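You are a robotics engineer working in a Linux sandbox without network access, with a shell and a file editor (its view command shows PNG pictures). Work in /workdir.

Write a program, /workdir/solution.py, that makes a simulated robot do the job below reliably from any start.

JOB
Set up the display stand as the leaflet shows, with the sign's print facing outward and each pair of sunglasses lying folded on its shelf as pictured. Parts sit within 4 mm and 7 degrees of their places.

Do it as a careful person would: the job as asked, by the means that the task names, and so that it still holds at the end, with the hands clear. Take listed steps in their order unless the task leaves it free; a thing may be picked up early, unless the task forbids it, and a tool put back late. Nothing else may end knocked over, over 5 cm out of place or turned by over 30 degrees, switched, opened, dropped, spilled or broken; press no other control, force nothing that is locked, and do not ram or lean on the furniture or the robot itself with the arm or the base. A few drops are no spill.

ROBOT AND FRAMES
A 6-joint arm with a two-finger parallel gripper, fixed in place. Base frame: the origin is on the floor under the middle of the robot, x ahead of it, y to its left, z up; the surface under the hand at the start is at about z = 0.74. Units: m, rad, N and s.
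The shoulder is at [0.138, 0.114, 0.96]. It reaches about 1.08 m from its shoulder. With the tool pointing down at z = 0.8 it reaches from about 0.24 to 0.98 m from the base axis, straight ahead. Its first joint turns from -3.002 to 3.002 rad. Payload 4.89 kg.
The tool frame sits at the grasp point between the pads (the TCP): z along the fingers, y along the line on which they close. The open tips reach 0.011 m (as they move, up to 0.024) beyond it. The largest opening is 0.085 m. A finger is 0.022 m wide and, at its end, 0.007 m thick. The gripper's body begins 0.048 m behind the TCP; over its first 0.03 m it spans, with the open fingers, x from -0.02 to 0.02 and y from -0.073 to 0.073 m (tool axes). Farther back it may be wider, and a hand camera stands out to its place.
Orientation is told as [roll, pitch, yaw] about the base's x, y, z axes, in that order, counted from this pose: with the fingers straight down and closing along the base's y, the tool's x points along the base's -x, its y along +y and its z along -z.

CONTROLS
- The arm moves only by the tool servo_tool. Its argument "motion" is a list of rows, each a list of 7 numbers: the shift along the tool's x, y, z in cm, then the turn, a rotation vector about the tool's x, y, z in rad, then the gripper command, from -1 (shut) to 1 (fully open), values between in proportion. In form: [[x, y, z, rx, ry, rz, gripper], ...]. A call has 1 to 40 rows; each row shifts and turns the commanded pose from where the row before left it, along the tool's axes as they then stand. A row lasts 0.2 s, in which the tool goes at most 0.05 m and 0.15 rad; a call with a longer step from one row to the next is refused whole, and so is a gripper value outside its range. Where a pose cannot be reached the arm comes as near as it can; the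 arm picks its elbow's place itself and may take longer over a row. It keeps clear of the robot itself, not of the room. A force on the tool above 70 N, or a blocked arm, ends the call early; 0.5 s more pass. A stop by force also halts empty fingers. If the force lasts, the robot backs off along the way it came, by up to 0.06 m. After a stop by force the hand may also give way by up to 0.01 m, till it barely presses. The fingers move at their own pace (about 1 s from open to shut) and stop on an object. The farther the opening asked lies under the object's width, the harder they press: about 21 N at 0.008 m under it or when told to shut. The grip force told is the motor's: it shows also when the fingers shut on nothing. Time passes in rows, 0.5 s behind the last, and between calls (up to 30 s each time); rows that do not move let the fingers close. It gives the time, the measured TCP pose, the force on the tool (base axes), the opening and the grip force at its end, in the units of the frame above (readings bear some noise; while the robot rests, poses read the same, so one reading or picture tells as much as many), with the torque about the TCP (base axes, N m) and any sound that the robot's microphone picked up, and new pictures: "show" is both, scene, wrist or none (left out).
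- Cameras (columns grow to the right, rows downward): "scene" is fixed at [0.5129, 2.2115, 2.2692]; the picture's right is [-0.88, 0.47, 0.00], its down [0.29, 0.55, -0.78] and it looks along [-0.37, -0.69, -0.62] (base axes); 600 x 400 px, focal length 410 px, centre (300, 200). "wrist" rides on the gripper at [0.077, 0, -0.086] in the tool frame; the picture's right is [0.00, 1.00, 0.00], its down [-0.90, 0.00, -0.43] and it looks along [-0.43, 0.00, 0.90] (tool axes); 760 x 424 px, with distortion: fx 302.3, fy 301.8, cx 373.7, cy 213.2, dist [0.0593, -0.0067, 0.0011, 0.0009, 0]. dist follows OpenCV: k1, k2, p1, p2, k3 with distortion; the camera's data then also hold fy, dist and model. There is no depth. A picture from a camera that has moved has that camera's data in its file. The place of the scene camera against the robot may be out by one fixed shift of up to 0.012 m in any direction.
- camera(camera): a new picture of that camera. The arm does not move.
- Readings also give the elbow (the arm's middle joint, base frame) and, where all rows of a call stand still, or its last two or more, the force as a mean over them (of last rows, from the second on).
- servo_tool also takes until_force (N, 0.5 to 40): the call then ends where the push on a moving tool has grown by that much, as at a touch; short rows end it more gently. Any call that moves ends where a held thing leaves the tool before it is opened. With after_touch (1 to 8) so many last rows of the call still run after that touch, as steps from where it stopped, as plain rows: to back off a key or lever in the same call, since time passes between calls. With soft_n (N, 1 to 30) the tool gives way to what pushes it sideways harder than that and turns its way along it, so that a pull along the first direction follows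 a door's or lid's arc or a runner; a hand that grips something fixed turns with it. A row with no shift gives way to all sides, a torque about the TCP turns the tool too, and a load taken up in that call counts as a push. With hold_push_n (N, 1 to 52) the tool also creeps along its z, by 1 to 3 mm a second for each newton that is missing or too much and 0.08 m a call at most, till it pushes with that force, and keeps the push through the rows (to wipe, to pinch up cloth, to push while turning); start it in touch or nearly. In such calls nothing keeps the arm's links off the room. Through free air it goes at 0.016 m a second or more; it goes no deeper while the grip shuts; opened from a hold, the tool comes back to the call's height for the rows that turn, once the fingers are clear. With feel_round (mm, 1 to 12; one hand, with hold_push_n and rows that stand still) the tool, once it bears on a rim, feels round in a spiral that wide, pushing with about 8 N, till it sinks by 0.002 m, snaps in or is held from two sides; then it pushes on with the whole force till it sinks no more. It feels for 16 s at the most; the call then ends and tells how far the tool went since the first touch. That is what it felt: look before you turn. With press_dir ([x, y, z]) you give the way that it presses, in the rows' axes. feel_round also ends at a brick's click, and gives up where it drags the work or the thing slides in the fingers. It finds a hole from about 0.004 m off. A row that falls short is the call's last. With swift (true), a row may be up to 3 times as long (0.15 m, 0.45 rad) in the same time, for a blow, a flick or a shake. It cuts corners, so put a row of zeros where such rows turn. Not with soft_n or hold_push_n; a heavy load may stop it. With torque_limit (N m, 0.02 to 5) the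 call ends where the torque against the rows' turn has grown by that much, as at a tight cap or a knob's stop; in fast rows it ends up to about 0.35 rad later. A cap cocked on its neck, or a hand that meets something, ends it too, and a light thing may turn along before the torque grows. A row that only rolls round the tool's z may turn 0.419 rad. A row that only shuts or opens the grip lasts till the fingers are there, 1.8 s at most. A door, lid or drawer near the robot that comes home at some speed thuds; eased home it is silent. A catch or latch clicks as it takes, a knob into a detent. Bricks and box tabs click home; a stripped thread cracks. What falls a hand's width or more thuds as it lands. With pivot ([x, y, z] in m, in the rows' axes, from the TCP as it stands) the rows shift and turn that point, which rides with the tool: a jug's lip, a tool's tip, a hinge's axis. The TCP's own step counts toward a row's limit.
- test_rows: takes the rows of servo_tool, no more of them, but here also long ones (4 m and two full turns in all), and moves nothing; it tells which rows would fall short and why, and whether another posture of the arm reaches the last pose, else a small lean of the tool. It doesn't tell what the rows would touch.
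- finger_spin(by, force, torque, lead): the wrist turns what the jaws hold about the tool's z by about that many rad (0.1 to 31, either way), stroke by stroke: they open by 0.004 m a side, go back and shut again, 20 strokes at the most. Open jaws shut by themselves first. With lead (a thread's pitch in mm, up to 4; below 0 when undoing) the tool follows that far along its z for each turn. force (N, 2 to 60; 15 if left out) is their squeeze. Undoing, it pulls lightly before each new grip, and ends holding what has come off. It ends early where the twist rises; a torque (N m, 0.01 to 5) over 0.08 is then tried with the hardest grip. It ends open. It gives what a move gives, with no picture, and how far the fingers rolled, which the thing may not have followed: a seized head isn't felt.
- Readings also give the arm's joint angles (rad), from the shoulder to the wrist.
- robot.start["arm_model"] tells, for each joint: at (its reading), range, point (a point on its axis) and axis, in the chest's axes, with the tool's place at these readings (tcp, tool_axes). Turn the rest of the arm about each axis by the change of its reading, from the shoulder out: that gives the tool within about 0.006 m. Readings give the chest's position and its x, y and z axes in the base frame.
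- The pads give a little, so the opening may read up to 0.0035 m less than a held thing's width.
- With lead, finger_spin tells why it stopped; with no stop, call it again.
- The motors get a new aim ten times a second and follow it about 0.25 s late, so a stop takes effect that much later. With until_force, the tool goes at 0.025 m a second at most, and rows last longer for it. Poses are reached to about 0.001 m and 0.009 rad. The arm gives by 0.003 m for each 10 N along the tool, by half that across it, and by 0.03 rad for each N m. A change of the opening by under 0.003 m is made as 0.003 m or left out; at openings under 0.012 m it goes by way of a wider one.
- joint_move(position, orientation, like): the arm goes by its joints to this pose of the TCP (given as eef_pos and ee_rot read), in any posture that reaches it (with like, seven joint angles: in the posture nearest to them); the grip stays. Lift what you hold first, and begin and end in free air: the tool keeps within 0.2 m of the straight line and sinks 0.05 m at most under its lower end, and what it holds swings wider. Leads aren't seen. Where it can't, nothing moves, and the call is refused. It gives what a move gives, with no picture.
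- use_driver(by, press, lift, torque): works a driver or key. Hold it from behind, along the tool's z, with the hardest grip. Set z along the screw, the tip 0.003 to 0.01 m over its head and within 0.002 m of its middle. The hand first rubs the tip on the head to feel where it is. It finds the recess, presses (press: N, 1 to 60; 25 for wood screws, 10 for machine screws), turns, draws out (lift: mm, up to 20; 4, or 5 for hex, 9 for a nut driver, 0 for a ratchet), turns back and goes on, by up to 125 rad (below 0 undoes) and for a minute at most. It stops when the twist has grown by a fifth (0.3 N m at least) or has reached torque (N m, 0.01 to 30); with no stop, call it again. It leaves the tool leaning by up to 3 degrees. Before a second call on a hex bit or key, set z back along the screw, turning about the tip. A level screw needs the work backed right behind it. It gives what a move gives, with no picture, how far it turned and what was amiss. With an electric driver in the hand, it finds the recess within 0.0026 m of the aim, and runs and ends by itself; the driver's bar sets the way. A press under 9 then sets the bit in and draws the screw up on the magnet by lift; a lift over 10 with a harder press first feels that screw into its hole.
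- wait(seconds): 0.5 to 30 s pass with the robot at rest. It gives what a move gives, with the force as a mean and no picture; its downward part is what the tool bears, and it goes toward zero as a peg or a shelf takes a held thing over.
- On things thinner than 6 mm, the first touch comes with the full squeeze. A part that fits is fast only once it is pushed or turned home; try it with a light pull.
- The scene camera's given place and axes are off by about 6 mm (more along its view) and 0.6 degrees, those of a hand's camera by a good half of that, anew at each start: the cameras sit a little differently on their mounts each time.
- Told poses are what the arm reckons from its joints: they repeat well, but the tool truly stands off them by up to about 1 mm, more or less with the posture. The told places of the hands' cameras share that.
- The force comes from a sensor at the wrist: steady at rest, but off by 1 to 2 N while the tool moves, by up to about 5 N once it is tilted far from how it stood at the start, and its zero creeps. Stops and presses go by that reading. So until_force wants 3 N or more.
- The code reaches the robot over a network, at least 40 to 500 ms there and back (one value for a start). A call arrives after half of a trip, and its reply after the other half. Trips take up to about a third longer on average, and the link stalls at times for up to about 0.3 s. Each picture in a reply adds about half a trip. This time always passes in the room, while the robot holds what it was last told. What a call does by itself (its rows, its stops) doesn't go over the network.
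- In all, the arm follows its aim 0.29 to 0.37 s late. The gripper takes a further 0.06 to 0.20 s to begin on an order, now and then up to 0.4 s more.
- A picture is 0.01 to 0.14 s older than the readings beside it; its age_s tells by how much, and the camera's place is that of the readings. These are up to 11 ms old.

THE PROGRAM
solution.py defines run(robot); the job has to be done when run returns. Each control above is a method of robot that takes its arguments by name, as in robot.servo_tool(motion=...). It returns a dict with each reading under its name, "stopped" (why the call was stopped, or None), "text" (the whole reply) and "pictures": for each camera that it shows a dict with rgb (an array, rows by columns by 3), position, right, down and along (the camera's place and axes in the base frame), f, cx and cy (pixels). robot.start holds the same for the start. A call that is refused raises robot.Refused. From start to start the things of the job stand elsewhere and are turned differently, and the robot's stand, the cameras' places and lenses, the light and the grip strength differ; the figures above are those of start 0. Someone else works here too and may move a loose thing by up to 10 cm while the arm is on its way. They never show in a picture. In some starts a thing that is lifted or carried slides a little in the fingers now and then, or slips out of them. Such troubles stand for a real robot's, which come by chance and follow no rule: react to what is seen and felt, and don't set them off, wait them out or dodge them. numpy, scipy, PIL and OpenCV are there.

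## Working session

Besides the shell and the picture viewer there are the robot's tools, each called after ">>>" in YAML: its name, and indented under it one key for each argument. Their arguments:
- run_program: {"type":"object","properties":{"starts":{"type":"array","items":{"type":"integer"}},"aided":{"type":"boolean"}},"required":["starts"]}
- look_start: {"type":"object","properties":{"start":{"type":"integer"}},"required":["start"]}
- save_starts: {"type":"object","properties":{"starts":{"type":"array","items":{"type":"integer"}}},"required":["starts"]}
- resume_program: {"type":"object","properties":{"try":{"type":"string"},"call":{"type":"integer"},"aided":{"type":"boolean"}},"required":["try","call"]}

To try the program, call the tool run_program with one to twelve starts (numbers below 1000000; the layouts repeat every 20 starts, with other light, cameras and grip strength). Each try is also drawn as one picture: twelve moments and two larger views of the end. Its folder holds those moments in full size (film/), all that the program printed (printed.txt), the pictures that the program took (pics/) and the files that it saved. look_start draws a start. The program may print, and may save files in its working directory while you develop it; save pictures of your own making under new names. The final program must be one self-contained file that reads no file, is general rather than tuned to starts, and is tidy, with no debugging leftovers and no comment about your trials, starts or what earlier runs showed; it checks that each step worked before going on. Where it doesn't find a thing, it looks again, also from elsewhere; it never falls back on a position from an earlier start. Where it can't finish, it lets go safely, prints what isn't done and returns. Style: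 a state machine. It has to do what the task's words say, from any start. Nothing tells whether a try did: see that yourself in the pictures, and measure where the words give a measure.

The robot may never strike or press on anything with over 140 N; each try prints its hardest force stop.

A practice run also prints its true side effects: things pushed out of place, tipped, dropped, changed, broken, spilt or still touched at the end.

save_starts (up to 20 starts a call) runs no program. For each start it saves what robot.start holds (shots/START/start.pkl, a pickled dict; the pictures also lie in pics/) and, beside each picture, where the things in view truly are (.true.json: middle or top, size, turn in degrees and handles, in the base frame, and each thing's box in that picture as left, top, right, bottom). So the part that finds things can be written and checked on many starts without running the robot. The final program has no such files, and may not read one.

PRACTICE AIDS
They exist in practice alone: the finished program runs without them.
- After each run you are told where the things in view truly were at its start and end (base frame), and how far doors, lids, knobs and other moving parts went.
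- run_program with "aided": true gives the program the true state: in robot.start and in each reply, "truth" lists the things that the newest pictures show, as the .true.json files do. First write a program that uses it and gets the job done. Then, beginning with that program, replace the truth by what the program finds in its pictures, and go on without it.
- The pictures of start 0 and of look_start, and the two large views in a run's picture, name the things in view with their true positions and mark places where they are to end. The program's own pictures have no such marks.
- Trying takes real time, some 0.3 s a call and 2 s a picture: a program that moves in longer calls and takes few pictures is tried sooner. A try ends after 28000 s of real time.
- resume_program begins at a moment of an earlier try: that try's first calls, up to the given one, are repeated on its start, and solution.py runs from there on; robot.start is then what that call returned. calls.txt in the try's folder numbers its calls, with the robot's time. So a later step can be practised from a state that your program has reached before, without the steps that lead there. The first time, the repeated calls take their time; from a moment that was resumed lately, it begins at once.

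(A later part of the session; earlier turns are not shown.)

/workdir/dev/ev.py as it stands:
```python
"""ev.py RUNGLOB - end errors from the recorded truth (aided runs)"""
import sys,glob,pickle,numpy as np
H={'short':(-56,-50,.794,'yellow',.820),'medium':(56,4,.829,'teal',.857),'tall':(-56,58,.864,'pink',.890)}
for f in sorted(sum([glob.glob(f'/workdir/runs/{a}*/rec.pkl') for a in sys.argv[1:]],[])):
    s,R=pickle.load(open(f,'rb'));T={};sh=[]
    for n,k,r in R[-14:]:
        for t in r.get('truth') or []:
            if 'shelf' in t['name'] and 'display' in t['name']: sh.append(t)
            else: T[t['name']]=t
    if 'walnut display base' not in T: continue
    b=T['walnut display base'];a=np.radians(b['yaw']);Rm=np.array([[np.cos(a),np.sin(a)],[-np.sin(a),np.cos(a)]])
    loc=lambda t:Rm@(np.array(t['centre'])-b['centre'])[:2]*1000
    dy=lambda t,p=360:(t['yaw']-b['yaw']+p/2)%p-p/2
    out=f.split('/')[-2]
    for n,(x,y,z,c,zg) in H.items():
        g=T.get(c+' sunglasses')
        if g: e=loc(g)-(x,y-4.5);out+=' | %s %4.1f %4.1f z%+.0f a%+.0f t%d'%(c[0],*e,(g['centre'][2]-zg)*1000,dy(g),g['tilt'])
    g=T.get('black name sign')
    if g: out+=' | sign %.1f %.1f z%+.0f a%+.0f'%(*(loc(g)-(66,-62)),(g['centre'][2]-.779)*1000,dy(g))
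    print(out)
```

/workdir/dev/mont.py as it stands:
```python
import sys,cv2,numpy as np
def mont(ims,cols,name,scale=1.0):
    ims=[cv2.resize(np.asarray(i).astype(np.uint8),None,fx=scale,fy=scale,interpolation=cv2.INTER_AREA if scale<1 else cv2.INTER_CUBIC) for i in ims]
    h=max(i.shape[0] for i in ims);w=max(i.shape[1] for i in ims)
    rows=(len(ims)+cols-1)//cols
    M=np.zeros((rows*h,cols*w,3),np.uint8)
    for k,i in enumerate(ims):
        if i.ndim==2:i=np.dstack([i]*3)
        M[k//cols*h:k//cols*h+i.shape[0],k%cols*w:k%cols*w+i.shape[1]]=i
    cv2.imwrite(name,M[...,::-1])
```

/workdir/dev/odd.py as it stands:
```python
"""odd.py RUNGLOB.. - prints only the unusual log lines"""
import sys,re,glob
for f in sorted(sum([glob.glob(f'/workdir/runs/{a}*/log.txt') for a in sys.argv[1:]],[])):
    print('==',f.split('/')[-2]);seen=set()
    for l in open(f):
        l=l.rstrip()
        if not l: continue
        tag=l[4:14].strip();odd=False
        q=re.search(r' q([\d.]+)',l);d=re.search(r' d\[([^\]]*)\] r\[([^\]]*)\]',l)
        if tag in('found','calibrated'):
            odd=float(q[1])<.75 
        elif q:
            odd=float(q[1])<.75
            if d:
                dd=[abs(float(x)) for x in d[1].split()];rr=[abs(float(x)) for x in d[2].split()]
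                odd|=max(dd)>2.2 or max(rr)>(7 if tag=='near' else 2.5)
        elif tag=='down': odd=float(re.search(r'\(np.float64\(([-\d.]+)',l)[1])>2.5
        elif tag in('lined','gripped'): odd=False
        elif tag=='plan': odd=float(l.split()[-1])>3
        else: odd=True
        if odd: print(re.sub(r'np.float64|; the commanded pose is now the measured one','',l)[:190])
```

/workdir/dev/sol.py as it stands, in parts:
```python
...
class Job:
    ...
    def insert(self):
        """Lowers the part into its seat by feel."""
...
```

View /workdir/dev/a.png

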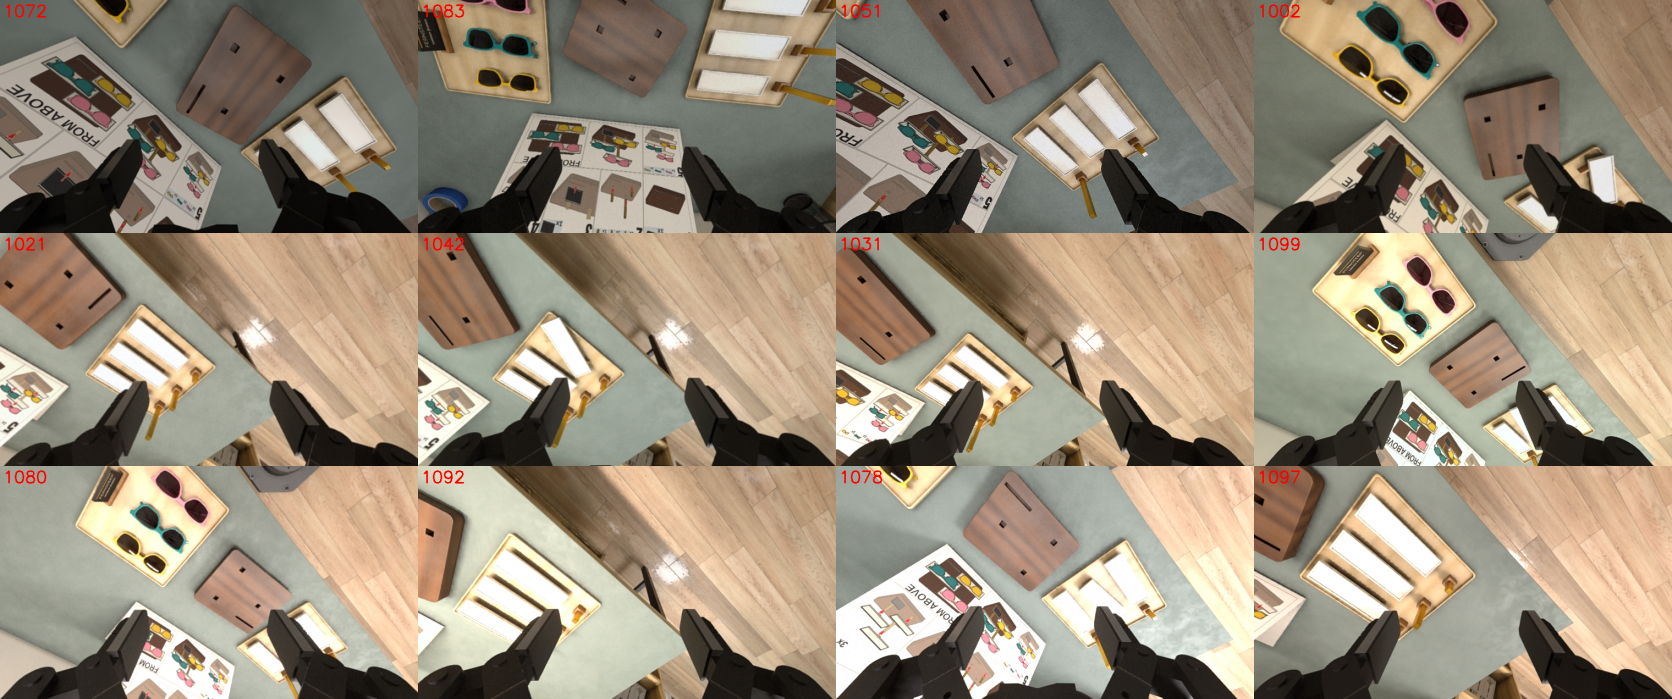

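>>> run_program:
  starts: [1078,1092,1080,1097,1099,1072]
  aided: true

```text
start 1078: the program ran to its end; ended at 576 s after 232 calls; force stops 0; side effects: none; picture: runs/062_start1078/film.png
truly, at the start (base frame, m): walnut display base middle [0.468, -0.357, 0.754], turned -135.0 degrees; short brass post middle [0.671, -0.006, 0.77], turned -141.0 degrees; white display shelf middle [0.574, -0.085, 0.756], turned -141.0 degrees; yellow sunglasses middle [0.299, -0.619, 0.763], turned -144.0 degrees; medium brass post middle [0.724, -0.07, 0.787], turned -141.0 degrees; white display shelf middle [0.64, -0.135, 0.756], turned -132.0 degrees; teal sunglasses middle [0.251, -0.553, 0.765], turned -144.0 degrees; tall brass post middle [0.776, -0.134, 0.805], turned -141.0 degrees; white display shelf middle [0.679, -0.213, 0.756], turned -141.0 degrees; pink sunglasses middle [0.202, -0.485, 0.763], turned -144.0 degrees; black name sign middle [0.152, -0.624, 0.776], turned 126.0 degrees; display leaflet middle [0.707, -0.499, 0.873], turned -143.0 degrees; post tray middle [0.65, -0.13, 0.751], turned -141.0 degrees
truly, at the end (base frame, m): walnut display base middle [0.47, -0.358, 0.754], turned -135.0 degrees; white display shelf middle [0.475, -0.283, 0.794], turned 45.0 degrees; yellow sunglasses middle [0.471, -0.28, 0.82], turned -135.0 degrees; white display shelf middle [0.551, -0.36, 0.864], turned 45.0 degrees; teal sunglasses middle [0.431, -0.396, 0.857], turned -134.0 degrees; tall brass post middle [0.551, -0.36, 0.808], turned -135.0 degrees; white display shelf middle [0.434, -0.4, 0.829], turned 45.0 degrees; pink sunglasses middle [0.548, -0.356, 0.89], turned -135.0 degrees; black name sign middle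 [0.38, -0.36, 0.779], turned -135.0 degrees; pink sunglasses outer arm middle [0.552, -0.365, 0.875], turned to 0.6 degrees (shut 0.0, open 86.0); teal sunglasses inner arm middle [0.443, -0.398, 0.844], turned to -0.0 degrees (shut 0.0, open 86.0); teal sunglasses outer arm middle [0.432, -0.409, 0.84], turned to -0.0 degrees (shut 0.0, open 86.0); yellow sunglasses inner arm middle [0.481, -0.285, 0.809], turned to -0.0 degrees (shut 0.0, open 86.0); yellow sunglasses outer arm middle [0.476, -0.289, 0.805], turned to 0.7 degrees (shut 0.0, open 86.0); display leaflet middle [0.707, -0.499, 0.873], turned -143.0 degrees; post tray middle [0.65, -0.13, 0.751], turned -141.0 degrees
truly, parts that move: teal sunglasses outer arm turns from 0 (shut) to 86 (open) degrees: -0 at the start, -0 to 0.3 on the way, -0 at the end; teal sunglasses inner arm turns from 0 (shut) to 86 (open) degrees: -0 at the start, -0 to 0.3 on the way, -0 at the end; pink sunglasses outer arm turns from 0 (shut) to 86 (open) degrees: 0.7 at the start, 0.1 to 1.1 on the way, 0.6 at the end; yellow sunglasses outer arm turns from 0 (shut) to 86 (open) degrees: 0.7 at the start, 0.7 to 1.1 on the way, 0.7 at the end; pink sunglasses inner arm turns from 0 (shut) to 86 (open) degrees: -0 at the start, -0 to 0.1 on the way, -0 at the end; yellow sunglasses inner arm turns from 0 (shut) to 86 (open) degrees: -0 at the start, -0 to 0.1 on the way, -0 at the end

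start 1092: the program ran to its end; ended at 485 s after 231 calls; force stops 0; side effects: none; picture: runs/062_start1092/film.png
truly, at the start (base frame, m): walnut display base middle [0.52, -0.24, 0.754], turned -31.0 degrees; short brass post middle [0.694, 0.091, 0.77], turned -135.0 degrees; white display shelf middle [0.605, 0.003, 0.756], turned -135.0 degrees; yellow sunglasses middle [0.344, -0.484, 0.763], turned -140.0 degrees; medium brass post middle [0.752, 0.032, 0.787], turned -135.0 degrees; white display shelf middle [0.664, -0.056, 0.756], turned -135.0 degrees; teal sunglasses middle [0.293, -0.42, 0.765], turned -141.0 degrees; tall brass post middle [0.811, -0.026, 0.805], turned -135.0 degrees; white display shelf middle [0.723, -0.115, 0.756], turned -135.0 degrees; pink sunglasses middle [0.239, -0.356, 0.763], turned -140.0 degrees; black name sign middle [0.198, -0.497, 0.776], turned 129.0 degrees; post tray middle [0.685, -0.035, 0.751], turned -135.0 degrees
truly, at the end (base frame, m): walnut display base middle [0.52, -0.24, 0.754], turned -32.0 degrees; white display shelf middle [0.446, -0.253, 0.794], turned 148.0 degrees; yellow sunglasses middle [0.445, -0.258, 0.82], turned -32.0 degrees; white display shelf middle [0.57, -0.265, 0.829], turned 149.0 degrees; teal sunglasses middle [0.568, -0.269, 0.857], turned -31.0 degrees; tall brass post middle [0.503, -0.161, 0.808], turned -122.0 degrees; white display shelf middle [0.503, -0.161, 0.864], turned 148.0 degrees; pink sunglasses middle [0.501, -0.166, 0.89], turned -32.0 degrees; black name sign middle [0.543, -0.327, 0.779], turned -31.0 degrees; pink sunglasses inner arm middle [0.504, -0.156, 0.879], turned to -0.0 degrees (shut 0.0, open 86.0); pink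 sunglasses outer arm middle [0.509, -0.159, 0.875], turned to 0.7 degrees (shut 0.0, open 86.0); teal sunglasses inner arm middle [0.567, -0.257, 0.844], turned to -0.0 degrees (shut 0.0, open 86.0); teal sunglasses outer arm middle [0.58, -0.265, 0.84], turned to -0.0 degrees (shut 0.0, open 86.0); yellow sunglasses inner arm middle [0.447, -0.248, 0.809], turned to -0.0 degrees (shut 0.0, open 86.0); yellow sunglasses outer arm middle [0.453, -0.252, 0.805], turned to 0.7 degrees (shut 0.0, open 86.0); display leaflet middle [0.652, -0.475, 0.873], turned -138.0 degrees
truly, parts that move: yellow sunglasses inner arm turns from 0 (shut) to 86 (open) degrees: -0 at the start, -0 to 0.1 on the way, -0 at the end; teal sunglasses outer arm turns from 0 (shut) to 86 (open) degrees: -0 at the start, -0 to 0.3 on the way, -0 at the end; teal sunglasses inner arm turns from 0 (shut) to 86 (open) degrees: -0 at the start, -0 to -0 on the way, -0 at the end; pink sunglasses inner arm turns from 0 (shut) to 86 (open) degrees: -0 at the start, -0 to 0.1 on the way, -0 at the end; pink sunglasses outer arm turns from 0 (shut) to 86 (open) degrees: 0.7 at the start, -0 to 1.1 on the way, 0.7 at the end; brown sample box right lid wing turns from 90 (shut) to 0 (open) degrees: 0 at the start, 0 to 0 on the way, 0 at the end; brown sample box lid turns from 90 (shut) to 0 (open) degrees: 0 at the start, 0 to 0 on the way, 0 at the end; brown sample box back wall turns from 90 (shut) to 0 (open) degrees: -0 at the start, -0 to -0 on the way, -0 at the end

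start 1080: the program ran to its end; ended at 503 s after 229 calls; force stops 0; side effects: none; picture: runs/062_start1080/film.png
truly, at the start (base frame, m): walnut display base middle [0.514, -0.316, 0.754], turned 52.0 degrees; short brass post middle [0.736, -0.004, 0.77], turned -136.0 degrees; white display shelf middle [0.645, -0.09, 0.756], turned -136.0 degrees; yellow sunglasses middle [0.394, -0.578, 0.763], turned -131.0 degrees; medium brass post middle [0.793, -0.064, 0.787], turned -136.0 degrees; white display shelf middle [0.702, -0.15, 0.756], turned -136.0 degrees; teal sunglasses middle [0.332, -0.523, 0.765], turned -131.0 degrees; tall brass post middle [0.85, -0.124, 0.805], turned -136.0 degrees; white display shelf middle [0.76, -0.211, 0.756], turned -136.0 degrees; pink sunglasses middle [0.269, -0.468, 0.763], turned -131.0 degrees; black name sign middle [0.252, -0.615, 0.776], turned 139.0 degrees; pink sunglasses inner arm middle [0.279, -0.472, 0.752], turned to -0.0 degrees (shut 0.0, open 86.0); teal sunglasses inner arm middle [0.345, -0.524, 0.752], turned to -0.0 degrees (shut 0.0, open 86.0); teal sunglasses outer arm middle [0.334, -0.535, 0.748], turned to -0.0 degrees (shut 0.0, open 86.0); sample tray middle [0.312, -0.546, 0.749], turned -131.0 degrees; yellow sunglasses outer arm middle [0.399, -0.586, 0.748], turned to 0.7 degrees (shut 0.0, open 86.0)
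truly, at the end (base frame, m): walnut display base middle [0.514, -0.315, 0.754], turned 52.0 degrees; white display shelf middle [0.519, -0.39, 0.794], turned 52.0 degrees; yellow sunglasses middle [0.523, -0.393, 0.82], turned 52.0 degrees; white display shelf middle [0.545, -0.268, 0.829], turned 52.0 degrees; teal sunglasses middle [0.549, -0.272, 0.857], turned 52.0 degrees; tall brass post middle [0.434, -0.324, 0.808], turned -127.0 degrees; white display shelf middle [0.434, -0.325, 0.864], turned 53.0 degrees; pink sunglasses middle [0.438, -0.326, 0.89], turned 52.0 degrees; black name sign middle [0.603, -0.301, 0.779], turned 52.0 degrees; teal sunglasses inner arm middle [0.537, -0.272, 0.844], turned to -0.0 degrees (shut 0.0, open 86.0); pink sunglasses inner arm middle [0.428, -0.323, 0.879], turned to -0.0 degrees (shut 0.0, open 86.0); teal sunglasses outer arm middle [0.546, -0.26, 0.84], turned to -0.0 degrees (shut 0.0, open 86.0); yellow sunglasses inner arm middle [0.513, -0.389, 0.809], turned to -0.0 degrees (shut 0.0, open 86.0); yellow sunglasses outer arm middle [0.518, -0.384, 0.805], turned to 0.7 degrees (shut 0.0, open 86.0); post tray middle [0.724, -0.13, 0.751], turned -136.0 degrees; display leaflet middle [0.755, -0.533, 0.873], turned -132.0 degrees
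truly, parts that move: pink sunglasses inner arm turns from 0 (shut) to 86 (open) degrees: -0 at the start, -0 to 0.1 on the way, -0 at the end; teal sunglasses inner arm turns from 0 (shut) to 86 (open) degrees: -0 at the start, -0 to 0.3 on the way, -0 at the end; teal sunglasses outer arm turns from 0 (shut) to 86 (open) degrees: -0 at the start, -0 to 0.3 on the way, -0 at the end; yellow sunglasses outer arm turns from 0 (shut) to 86 (open) degrees: 0.7 at the start, 0.2 to 1.1 on the way, 0.7 at the end; pink sunglasses outer arm turns from 0 (shut) to 86 (open) degrees: 0.7 at the start, -0 to 1.1 on the way, 0.6 at the end; yellow sunglasses inner arm turns from 0 (shut) to 86 (open) degrees: -0 at the start, -0 to 0.1 on the way, -0 at the end

start 1097: the program ran to its end; ended at 571 s after 244 calls; force stops 0; side effects: none; picture: runs/062_start1097/film.png
truly, at the start (base frame, m): walnut display base middle [0.454, -0.312, 0.754], turned 51.0 degrees; short brass post middle [0.637, 0.028, 0.77], turned -137.0 degrees; white display shelf middle [0.546, -0.057, 0.756], turned -137.0 degrees; yellow sunglasses middle [0.277, -0.554, 0.763], turned -138.0 degrees; medium brass post middle [0.694, -0.032, 0.787], turned -137.0 degrees; white display shelf middle [0.603, -0.118, 0.756], turned -137.0 degrees; teal sunglasses middle [0.223, -0.492, 0.765], turned -139.0 degrees; tall brass post middle [0.751, -0.093, 0.805], turned -137.0 degrees; white display shelf middle [0.659, -0.178, 0.756], turned -137.0 degrees; pink sunglasses middle [0.167, -0.43, 0.763], turned -138.0 degrees; black name sign middle [0.131, -0.573, 0.776], turned 131.0 degrees; post tray middle [0.625, -0.097, 0.751], turned -137.0 degrees
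truly, at the end (base frame, m): walnut display base middle [0.453, -0.312, 0.754], turned 51.0 degrees; white display shelf middle [0.457, -0.387, 0.794], turned 51.0 degrees; yellow sunglasses middle [0.46, -0.389, 0.82], turned 51.0 degrees; white display shelf middle [0.486, -0.265, 0.829], turned 51.0 degrees; teal sunglasses middle [0.49, -0.269, 0.857], turned 51.0 degrees; tall brass post middle [0.373, -0.318, 0.808], turned -129.0 degrees; white display shelf middle [0.373, -0.318, 0.864], turned -129.0 degrees; pink sunglasses middle [0.377, -0.321, 0.89], turned 51.0 degrees; black name sign middle [0.543, -0.3, 0.779], turned 51.0 degrees; teal sunglasses inner arm middle [0.478, -0.268, 0.844], turned to -0.0 degrees (shut 0.0, open 86.0); pink sunglasses inner arm middle [0.367, -0.317, 0.879], turned to -0.0 degrees (shut 0.0, open 86.0); teal sunglasses outer arm middle [0.488, -0.257, 0.84], turned to -0.0 degrees (shut 0.0, open 86.0); yellow sunglasses inner arm middle [0.45, -0.385, 0.809], turned to -0.0 degrees (shut 0.0, open 86.0); yellow sunglasses outer arm middle [0.455, -0.381, 0.805], turned to 0.7 degrees (shut 0.0, open 86.0); display leaflet middle [0.608, -0.511, 0.873], turned -133.0 degrees; post tray middle [0.624, -0.097, 0.751], turned -137.0 degrees
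truly, parts that move: teal sunglasses inner arm turns from 0 (shut) to 86 (open) degrees: -0 at the start, -0 to 0.3 on the way, -0 at the end; pink sunglasses inner arm turns from 0 (shut) to 86 (open) degrees: -0 at the start, -0 to 0.1 on the way, -0 at the end; pink sunglasses outer arm turns from 0 (shut) to 86 (open) degrees: 0.7 at the start, 0.7 to 0.7 on the way, 0.7 at the end; teal sunglasses outer arm turns from 0 (shut) to 86 (open) degrees: -0 at the start, -0 to 0.3 on the way, -0 at the end; yellow sunglasses inner arm turns from 0 (shut) to 86 (open) degrees: -0 at the start, -0 to 0.1 on the way, -0 at the end; brown sample box right side turns from 90 (shut) to 0 (open) degrees: 0 at the start, 0 to 0 on the way, 0 at the end; yellow sunglasses outer arm turns from 0 (shut) to 86 (open) degrees: 0.7 at the start, 0.2 to 1.1 on the way, 0.7 at the end

start 1099: the program ran to its end; ended at 520 s after 230 calls; force stops 0; side effects: none; picture: runs/062_start1099/film.png
truly, at the start (base frame, m): walnut display base middle [0.512, -0.241, 0.754], turned 128.0 degrees; white display shelf middle [0.672, 0.006, 0.756], turned -138.0 degrees; yellow sunglasses middle [0.404, -0.484, 0.763], turned -141.0 degrees; medium brass post middle [0.82, 0.028, 0.787], turned -138.0 degrees; white display shelf middle [0.711, -0.081, 0.756], turned 32.0 degrees; teal sunglasses middle [0.353, -0.419, 0.765], turned -142.0 degrees; tall brass post middle [0.876, -0.034, 0.805], turned -138.0 degrees; white display shelf middle [0.783, -0.117, 0.756], turned -138.0 degrees; pink sunglasses middle [0.301, -0.354, 0.763], turned -141.0 degrees; black name sign middle [0.258, -0.495, 0.776], turned 128.0 degrees; pink sunglasses inner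 arm middle [0.31, -0.359, 0.752], turned to -0.0 degrees (shut 0.0, open 86.0); teal sunglasses inner arm middle [0.366, -0.422, 0.752], turned to -0.0 degrees (shut 0.0, open 86.0); teal sunglasses outer arm middle [0.353, -0.432, 0.748], turned to -0.0 degrees (shut 0.0, open 86.0); sample tray middle [0.33, -0.438, 0.749], turned -142.0 degrees; yellow sunglasses inner arm middle [0.413, -0.49, 0.752], turned to -0.0 degrees (shut 0.0, open 86.0); yellow sunglasses outer arm middle [0.408, -0.493, 0.748], turned to 0.7 degrees (shut 0.0, open 86.0)
truly, at the end (base frame, m): walnut display base middle [0.512, -0.241, 0.754], turned 129.0 degrees; white display shelf middle [0.586, -0.254, 0.794], turned 129.0 degrees; yellow sunglasses middle [0.59, -0.251, 0.82], turned 128.0 degrees; white display shelf middle [0.474, -0.2, 0.829], turned -51.0 degrees; teal sunglasses middle [0.478, -0.197, 0.857], turned 129.0 degrees; tall brass post middle [0.502, -0.321, 0.808], turned -141.0 degrees; white display shelf middle [0.502, -0.321, 0.864], turned 129.0 degrees; pink sunglasses middle [0.506, -0.318, 0.89], turned 129.0 degrees; black name sign middle [0.52, -0.151, 0.779], turned 129.0 degrees; teal sunglasses inner arm middle [0.475, -0.209, 0.844], turned to -0.0 degrees (shut 0.0, open 86.0); pink sunglasses inner arm middle [0.501, -0.327, 0.879], turned to -0.0 degrees (shut 0.0, open 86.0); teal sunglasses outer arm middle [0.465, -0.197, 0.84], turned to -0.0 degrees (shut 0.0, open 86.0); pink sunglasses outer arm middle [0.497, -0.322, 0.875], turned to 0.7 degrees (shut 0.0, open 86.0); yellow sunglasses inner arm middle [0.584, -0.26, 0.809], turned to -0.0 degrees (shut 0.0, open 86.0); post tray middle [0.75, -0.036, 0.751], turned -138.0 degrees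; display leaflet middle [0.821, -0.398, 0.873], turned -144.0 degrees
truly, parts that move: pink sunglasses inner arm turns from 0 (shut) to 86 (open) degrees: -0 at the start, -0 to 0.1 on the way, -0 at the end; teal sunglasses inner arm turns from 0 (shut) to 86 (open) degrees: -0 at the start, -0 to 0.3 on the way, -0 at the end; teal sunglasses outer arm turns from 0 (shut) to 86 (open) degrees: -0 at the start, -0 to 0.3 on the way, -0 at the end; yellow sunglasses inner arm turns from 0 (shut) to 86 (open) degrees: -0 at the start, -0 to 0.2 on the way, -0 at the end; yellow sunglasses outer arm turns from 0 (shut) to 86 (open) degrees: 0.7 at the start, 0.2 to 1.2 on the way, 0.7 at the end; pink sunglasses outer arm turns from 0 (shut) to 86 (open) degrees: 0.7 at the start, 0.7 to 0.7 on the way, 0.7 at the end

start 1072: the program ran to its end; ended at 481 s after 231 calls; force stops 0; side effects: none; picture: runs/062_start1072/film.png
truly, at the start (base frame, m): walnut display base middle [0.521, -0.24, 0.754], turned -31.0 degrees; short brass post middle [0.694, 0.091, 0.77], turned -135.0 degrees; white display shelf middle [0.605, 0.003, 0.756], turned -135.0 degrees; yellow sunglasses middle [0.344, -0.484, 0.763], turned -140.0 degrees; medium brass post middle [0.752, 0.033, 0.787], turned -135.0 degrees; white display shelf middle [0.664, -0.056, 0.756], turned -135.0 degrees; teal sunglasses middle [0.293, -0.42, 0.765], turned -141.0 degrees; tall brass post middle [0.811, -0.026, 0.805], turned -135.0 degrees; white display shelf middle [0.723, -0.115, 0.756], turned -135.0 degrees; pink sunglasses middle [0.239, -0.356, 0.763], turned -140.0 degrees; black name sign middle [0.198, -0.497, 0.776], turned 129.0 degrees;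 display leaflet middle [0.652, -0.475, 0.873], turned -138.0 degrees; yellow sunglasses outer arm middle [0.348, -0.494, 0.748], turned to 0.7 degrees (shut 0.0, open 86.0); sample tray middle [0.269, -0.439, 0.749], turned -141.0 degrees; post tray middle [0.685, -0.035, 0.751], turned -135.0 degrees
truly, at the end (base frame, m): walnut display base middle [0.52, -0.24, 0.754], turned -32.0 degrees; white display shelf middle [0.447, -0.253, 0.794], turned 148.0 degrees; yellow sunglasses middle [0.446, -0.258, 0.82], turned -32.0 degrees; white display shelf middle [0.57, -0.265, 0.829], turned 149.0 degrees; teal sunglasses middle [0.568, -0.268, 0.857], turned -31.0 degrees; white display shelf middle [0.503, -0.161, 0.864], turned 148.0 degrees; pink sunglasses middle [0.502, -0.166, 0.89], turned -31.0 degrees; black name sign middle [0.544, -0.327, 0.779], turned -31.0 degrees; pink sunglasses inner arm middle [0.504, -0.156, 0.879], turned to -0.0 degrees (shut 0.0, open 86.0); pink sunglasses outer arm middle [0.51, -0.159, 0.875], turned to 0.7 degrees (shut 0.0, open 86.0); teal sunglasses inner arm middle [0.567, -0.256, 0.844], turned to -0.0 degrees (shut 0.0, open 86.0); teal sunglasses outer arm middle [0.58, -0.264, 0.84], turned to -0.0 degrees (shut 0.0, open 86.0); yellow sunglasses inner arm middle [0.448, -0.247, 0.809], turned to -0.0 degrees (shut 0.0, open 86.0); yellow sunglasses outer arm middle [0.453, -0.251, 0.805], turned to 0.7 degrees (shut 0.0, open 86.0); display leaflet middle [0.652, -0.475, 0.873], turned -138.0 degrees; post tray middle [0.685, -0.035, 0.751], turned -135.0 degrees
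truly, parts that move: yellow sunglasses outer arm turns from 0 (shut) to 86 (open) degrees: 0.7 at the start, -0 to 1.1 on the way, 0.7 at the end; pink sunglasses inner arm turns from 0 (shut) to 86 (open) degrees: -0 at the start, -0 to 0.1 on the way, -0 at the end; pink sunglasses outer arm turns from 0 (shut) to 86 (open) degrees: 0.7 at the start, 0.1 to 1.1 on the way, 0.7 at the end; teal sunglasses outer arm turns from 0 (shut) to 86 (open) degrees: -0 at the start, -0 to 0.3 on the way, -0 at the end; yellow sunglasses inner arm turns from 0 (shut) to 86 (open) degrees: -0 at the start, -0 to 0.1 on the way, -0 at the end; teal sunglasses inner arm turns from 0 (shut) to 86 (open) degrees: -0 at the start, -0 to -0 on the way, -0 at the end
```

```bash
cd /workdir; python3 dev/odd.py 062 | cut -c1-170; python3 dev/ev.py 062; for s in 1078 1092; do grep -E "^ (2|3)[0-9] " runs/062_start$s/log.txt | cut -c1-140; done
```

```text
== 062_start1072
  3 base?      base     q0.98 s1.00 d[-2.7  2.9 -2.8] r[ 0.1 -0.   0.5] E[-5.1 -5.7 -2.8] -0 t0
 27 leaflet    leaflet  q0.90 s0.47 d[3.  0.5 2.2] r[ 0.  0. -0.] E[   0.7  -93.9 -130.8] -0 t0
== 062_start1078
  3 base?      base     q1.00 s1.00 d[ 0.3 -2.2 -9.6] r[-0.1  0.1  1. ] E[ 3.7 -2.2 -9.6] 0 t0
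 27 leaflet    leaflet  q0.85 s0.59 d[3.6 1.8 1.2] r[0.  0.  0.5] E[   0.2  -93.2 -131.8] -0 t0
 27 found      post tray q0.68 s0.90 at [ 0.6479 -0.1303  0.7397] yaw -140.5 E[  1.8  -1.1 -11.3] 0 t0
 45 down       short pos ((18.0), [-0.2, 0.7, 0.3], True)
 46 down       short pos ((17.6), [-0.3, 0.1, -0.8], True)
 47 felt       short pos ([0.0027, -0.0007, 0.0], False)
 51 stand      base     q0.99 s0.71 d[ 2.5 -1.   0.1] r[ 0.   0.  -0.1] E[0.3 0.9 0.2] -0 t0
125 held       sh-short  q0.74 s0.71 d[-0.3 -0.   0.4] r[ 0.  -0.5 -0. ] E[ 0.7 -0.3 -0.7] 0 t0
125   wide     sh-short  q0.74 s0.71 d[-0.3 -0.   0.5] r[ 0.1 -0.6 -0. ] E[ 0.7 -0.4 -0.8] 0 t0
197 held       teal sung q0.72 s0.67 d[ 0.6 -1.2 -0.6] r[ 2.4  0.2 -0.3] E[1.8 0.4 1.7] -0 t0
197   wide     teal sung q0.72 s0.67 d[ 0.7 -1.2 -0.8] r[ 2.6  0.3 -0.3] E[1.9 0.5 1.8] -0 t0
199 held       teal sung q0.65 s0.67 d[ 0.1 -1.2 -0.1] r[ 2.2 -0.1 -0.4] E[1.1 0.8 1.5] -0 t2
199   wide     teal sung q0.67 s0.67 d[-0.1 -0.9  0.2] r[ 1.5 -0.3 -0.8] E[0.9 0.5 1.2] 0 t2
== 062_start1080
 27 leaflet    leaflet  q0.91 s0.42 d[-2.6 -1.9  1.4] r[0.  0.  0.3] E[  -0.4  -93.1 -131.6] 0 t0
 27 found      post tray q0.69 s0.88 at [ 0.7222 -0.1298  0.7398] yaw -136.3 E[  1.1  -1.4 -11.2] -0 t0
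 27 found      short pos q0.68 s0.50 at [ 0.7353 -0.0038  0.77  ] yaw -136.3 merit 0.68 slant 0
212 held       pink sung q0.89 s0.70 d[ 0.5 -0.2 -0.4] r[ 2.7 -0.6 -0.2] E[1.3 0.1 1.3] 0 t1
214 held       pink sung q0.96 s0.73 d[-0.1 -0.3  1.5] r[ 5.6 -1.2  0.2] E[ 0.1 -0.2  0.9] 0 t2
== 062_start1092
 27 leaflet    leaflet  q0.87 s0.46 d[0.8 0.3 2.4] r[ 0.   0.  -0.1] E[   0.4  -94.4 -130.6] -0 t0
 27 found      post tray q0.74 s0.88 at [ 0.6859 -0.0321  0.7394] yaw -135.0 E[ -2.7  -1.5 -11.6] -0 t0
 30 near       short pos q1.00 s0.50 d[-0.4 -2.3 -0.1] r[0. 0. 0.] E[1.5 1.3 0.1] 0 t0
 32 near       short pos q0.80 s0.68 d[-0.2  2.2  3.2] r[0. 0. 0.] E[ 0.1 -0.3  3.3] 0 t0
 34 between    short pos q0.72 s0.64 d[-0.3  0.6 -2.1] r[0. 0. 0.] E[-0.1 -0.9  1.2] 0 t0
216   wide     pink sung q0.78 s0.70 d[ 0.1  0.5 -0.5] r[-2.7  0.5  0.1] E[-0.3  0.2  1.3] 1 t2
== 062_start1097
  3 base?      base     q1.00 s0.92 d[1.8 6.5 3.4] r[-0.3  0.3 -1. ] E[-3.8  1.3  3.4] -0 t0
 27 leaflet    leaflet  q0.84 s0.61 d[1.9 2.4 0.8] r[ 0.   0.  -0.8] E[  -0.5  -92.5 -132.2] 0 t0
 27 found      post tray q0.73 s0.93 at [ 0.6221 -0.097   0.7396] yaw -136.8 E[  2.1  -2.  -11.4] 0 t0
 27 found      post tray q0.74 s0.93 at [ 0.622  -0.0971  0.7395] yaw -136.8 E[  2.2  -2.  -11.5] 0 t0
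 38 held       short pos q0.95 s0.45 d[2.6 0.1 2.1] r[-0.4  0.3  0. ] E[-0.5 -2.1  3.8] 0 t0
 40 held       short pos q1.00 s0.41 d[ 1.4 -0.   2.9] r[ 0.  -1.5 -0. ] E[ 0.2 -1.2  2.8] -0 t1
134 near       sh-medium q0.47 s1.00 d[ 0.  -0.1 -0.3] r[0. 0. 0.] E[-26.6 -51.9  -0.2] 14 t0
211 held       teal sung q0.89 s0.59 d[ 0.3 -2.1 -0.4] r[ 2.7 -0.2  0.7] E[ 0.7 -0.2  1.7] 0 t1
== 062_start1099
  3 base?      base     q1.00 s0.95 d[ 2.8  0.6 -5.2] r[0.3 0.  0.4] E[-1.3 -0.  -5.2] 0 t0
 27 leaflet    leaflet  q0.93 s0.48 d[4.  0.4 1.6] r[0.  0.  0.3]
 27 found      sample tr q0.65 s1.00 at [ 0.329 -0.437  0.74 ] yaw -141.7 E[ 0.1 -1.4 -9. ] 0 t0
 27 found      post tray q0.63 s0.83 at [ 0.7488 -0.0346  0.7404] yaw -137.8
132 near       sh-medium q0.92 s0.71 d[ 1.1 -0.8 -2.7] r[ 0.   0.  -0.1] E[ 0.1 -1.1 -3.1] -0 t0
213 held       pink sung q0.89 s0.73 d[ 0.1 -0.1 -0.3] r[ 2.7 -1.   0. ] E[ 0.4  0.1 -0.2] -0 t1
062_start1072 | y  2.8  0.0 z+0 a+0 t1 | t -0.5  2.2 z+0 a+1 t0 | p  1.5 -0.3 z+0 a+1 t1 | sign 0.5 0.9 z+0 a+1
062_start1078 | y  0.1  0.1 z+0 a+0 t1 | t -1.6 -0.2 z+0 a+1 t0 | p -0.6  0.2 z+0 a+0 t1 | sign -0.9 -0.2 z+0 a+0
062_start1080 | y  0.1 -0.6 z+0 a+0 t1 | t -0.6 -0.6 z+0 a+0 t0 | p  0.5 -0.4 z+0 a+0 t1 | sign -0.2 0.5 z+0 a+0
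062_start1092 | y  1.9 -0.5 z+0 a+0 t1 | t  0.1  1.3 z+0 a+1 t0 | p  0.7 -0.8 z+0 a+0 t1 | sign -0.4 0.4 z+0 a+1
062_start1097 | y  0.6  0.6 z+0 a+0 t1 | t  0.7 -1.2 z+0 a+0 t0 | p  1.2 -0.1 z+0 a+0 t1 | sign -0.0 -0.4 z+0 a+0
062_start1099 | y -0.9  0.2 z+0 a-1 t1 | t -0.4 -0.8 z+0 a+0 t0 | p -0.1 -0.4 z+0 a+0 t1 | sign -1.1 -0.9 z+0 a+0
 27 calibrated base     q0.97 s0.00 at [ 0.4678 -0.3573  0.7542] yaw -134.8 E[0.4 0.  0.2] 0 t0 
 27 leaflet    leaflet  q0.85 s0.59 d[3.6 1.8 1.2] r[0.  0.  0.5] E[   0.2  -93.2 -131.8] -0 t0 
 27 found      yellow su q0.91 s1.00 at [ 0.2987 -0.6199  0.7628] yaw -144.1 E[ 0.7  0.6 -0.2] -0 t1 merit 0.72 slant 0
 27 found      teal sung q0.92 s1.00 at [ 0.2511 -0.5527  0.7644] yaw -144.3 E[-0.3 -0.2 -0.6] -0 t0 merit 0.81 slant 0
 27 found      pink sung q0.96 s1.00 at [ 0.2019 -0.4849  0.7629] yaw -143.9 E[ 0.  -0.2 -0.1] 0 t1 merit 0.82 slant 0
 27 found      sh-short  q0.90 s1.00 at [ 0.5744 -0.0845  0.7568] yaw 39.4 E[0.6 0.1 0.8] 0 t0 merit 0.77 slant 0
 27 found      sh-medium q0.86 s1.00 at [ 0.6795 -0.2136  0.7566] yaw 39.1 E[ 0.  -0.8  0.6] 0 t0 merit 0.71 slant 0
 27 found      sh-tall p q0.87 s1.00 at [ 0.6398 -0.1347  0.7568] yaw 48.3 E[0.1 0.3 0.8] 0 t0 merit 0.70 slant 0
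 27 found      sign     q0.94 s0.57 at [ 0.1519 -0.624   0.7757] yaw 125.3 E[ 0.1  0.1 -0.3] -1 t0 merit 0.74 slant 0
 27 found      sample tr q0.79 s1.00 at [ 0.2254 -0.5705  0.7402] yaw -144.7 E[ 1.6 -0.5 -8.8] -1 t0 
 27 found      tall post q1.00 s0.65 at [ 0.7756 -0.1345  0.8047] yaw 31.6 E[-0.6 -0.2 -0.3] -7 t0 merit 0.79 slant 0
 27 found      post tray q0.68 s0.90 at [ 0.6479 -0.1303  0.7397] yaw -140.5 E[  1.8  -1.1 -11.3] 0 t0 
 27 found      medium po q0.92 s0.62 at [ 0.7236 -0.0698  0.7877] yaw -140.5 E[ 0.2 -0.4  0.7] 0 t0 merit 0.92 slant 0
 27 found      short pos q0.77 s0.50 at [ 0.671  -0.0054  0.7712] yaw -140.5 merit 0.77 slant 0
 27 plan       short pos None 0.1
 30 near       short pos q1.00 s0.50 d[ 0.3  0.1 -0.1] r[ 0.   0.  -0.3] E[-0.6 -0.3  1. ] 0 t0 
 32 near       short pos q0.94 s0.64 d[-0.1  0.  -0.5] r[0. 0. 0.] E[-0.6 -0.4  0.6] 0 t0 
 34 between    short pos q0.86 s0.64 d[ 0.   0.  -0.1] r[0. 0. 0.] E[-0.6 -0.4  0.5] 0 t0 
 35 gripped    short pos (0.0121, 43.7, [0.2, 0.7, 0.1])
 38 held       short pos q0.89 s0.41 d[ 0.6  0.2 -0. ] r[-0.4  0.7  0. ] E[-0.4 -1.3 -0.2] -0 t0 
 27 calibrated base     q0.97 s0.00 at [ 0.5205 -0.24    0.7546] yaw -31.5 E[0.4 0.3 0.6] -1 t0 
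 27 leaflet    leaflet  q0.87 s0.46 d[0.8 0.3 2.4] r[ 0.   0.  -0.1] E[   0.4  -94.4 -130.6] -0 t0 
 27 found      yellow su q0.96 s1.00 at [ 0.344  -0.4848  0.7633] yaw -140.5 E[0.5 0.6 0.3] -1 t1 merit 0.74 slant 0
 27 found      teal sung q0.95 s1.00 at [ 0.2924 -0.4207  0.7649] yaw -140.6 E[ 0.9  0.2 -0.1] 0 t0 merit 0.83 slant 0
 27 found      pink sung q0.99 s1.00 at [ 0.2392 -0.3557  0.7633] yaw -140.3 E[-0.3 -0.1  0.3] -0 t1 merit 0.86 slant 0
 27 found      sh-short  q0.91 s1.00 at [0.6052 0.0025 0.7569] yaw 45.0 E[-0.2 -0.5  0.9] 0 t0 merit 0.79 slant 0
 27 found      sh-medium q0.90 s1.00 at [ 0.664  -0.0564  0.757 ] yaw 44.9 E[-0.3 -0.3  1. ] -0 t0 merit 0.75 slant 0
 27 found      sh-tall p q0.86 s1.00 at [ 0.7232 -0.1151  0.7567] yaw 44.8 E[ 0.1 -0.2  0.7] -0 t0 merit 0.72 slant 0
 27 found      sign     q0.96 s0.60 at [ 0.1979 -0.4975  0.7765] yaw 128.7 E[-0.3  0.4  0.5] -0 t0 merit 0.77 slant 0
 27 found      sample tr q0.84 s0.98 at [ 0.266  -0.4391  0.7395] yaw -140.8 E[ 2.4 -1.8 -9.5] 0 t0 
 27 found      tall post q0.99 s0.65 at [ 0.8113 -0.0271  0.8047] yaw 35.2 E[-0.4 -1.1 -0.3] -10 t0 merit 0.79 slant 0
 27 found      post tray q0.74 s0.88 at [ 0.6859 -0.0321  0.7394] yaw -135.0 E[ -2.7  -1.5 -11.6] -0 t0 
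 27 found      medium po q0.94 s0.62 at [0.7526 0.0319 0.7878] yaw -135.0 E[-0.3  0.5  0.8] -0 t0 merit 0.94 slant 0
 27 found      short pos q0.93 s0.64 at [0.6942 0.0913 0.7702] yaw -135.0 merit 0.93 slant 0
 27 plan       short pos None 0.2
 30 near       short pos q1.00 s0.50 d[-0.4 -2.3 -0.1] r[0. 0. 0.] E[1.5 1.3 0.1] 0 t0 
 32 near       short pos q0.80 s0.68 d[-0.2  2.2  3.2] r[0. 0. 0.] E[ 0.1 -0.3  3.3] 0 t0 
 34 between    short pos q0.72 s0.64 d[-0.3  0.6 -2.1] r[0. 0. 0.] E[-0.1 -0.9  1.2] 0 t0 
 36 gripped    short pos (0.0122, 19.9, [-0.2, -0.3, 0.5])
 39 held       short pos q1.00 s0.36 d[0.2 0.2 0.2] r[-0.1  0.3  0. ] E[ 0.2 -0.5  0.9] 0 t0 
```

```bash
cd /workdir && cat > dev/t.py <<'E'
import cv2,sys,numpy as np
sys.path.insert(0,'/workdir/dev')
from mont import mont
ims=[]
for n in (16,21,43,48,83):
    i=cv2.imread(f'runs/055_start200/pics/{n:03d}_wrist.png')[...,::-1].copy()
    b=np.clip((i[...,2].astype(float)-175)*255/80,0,255)
    cv2.putText(i,str(n),(5,30),0,1,(255,0,0),2)
    ims+=[i,b]
mont(ims,2,'dev/a.png',0.9)
E
python3 dev/t.py
```

```text
(no output)
```

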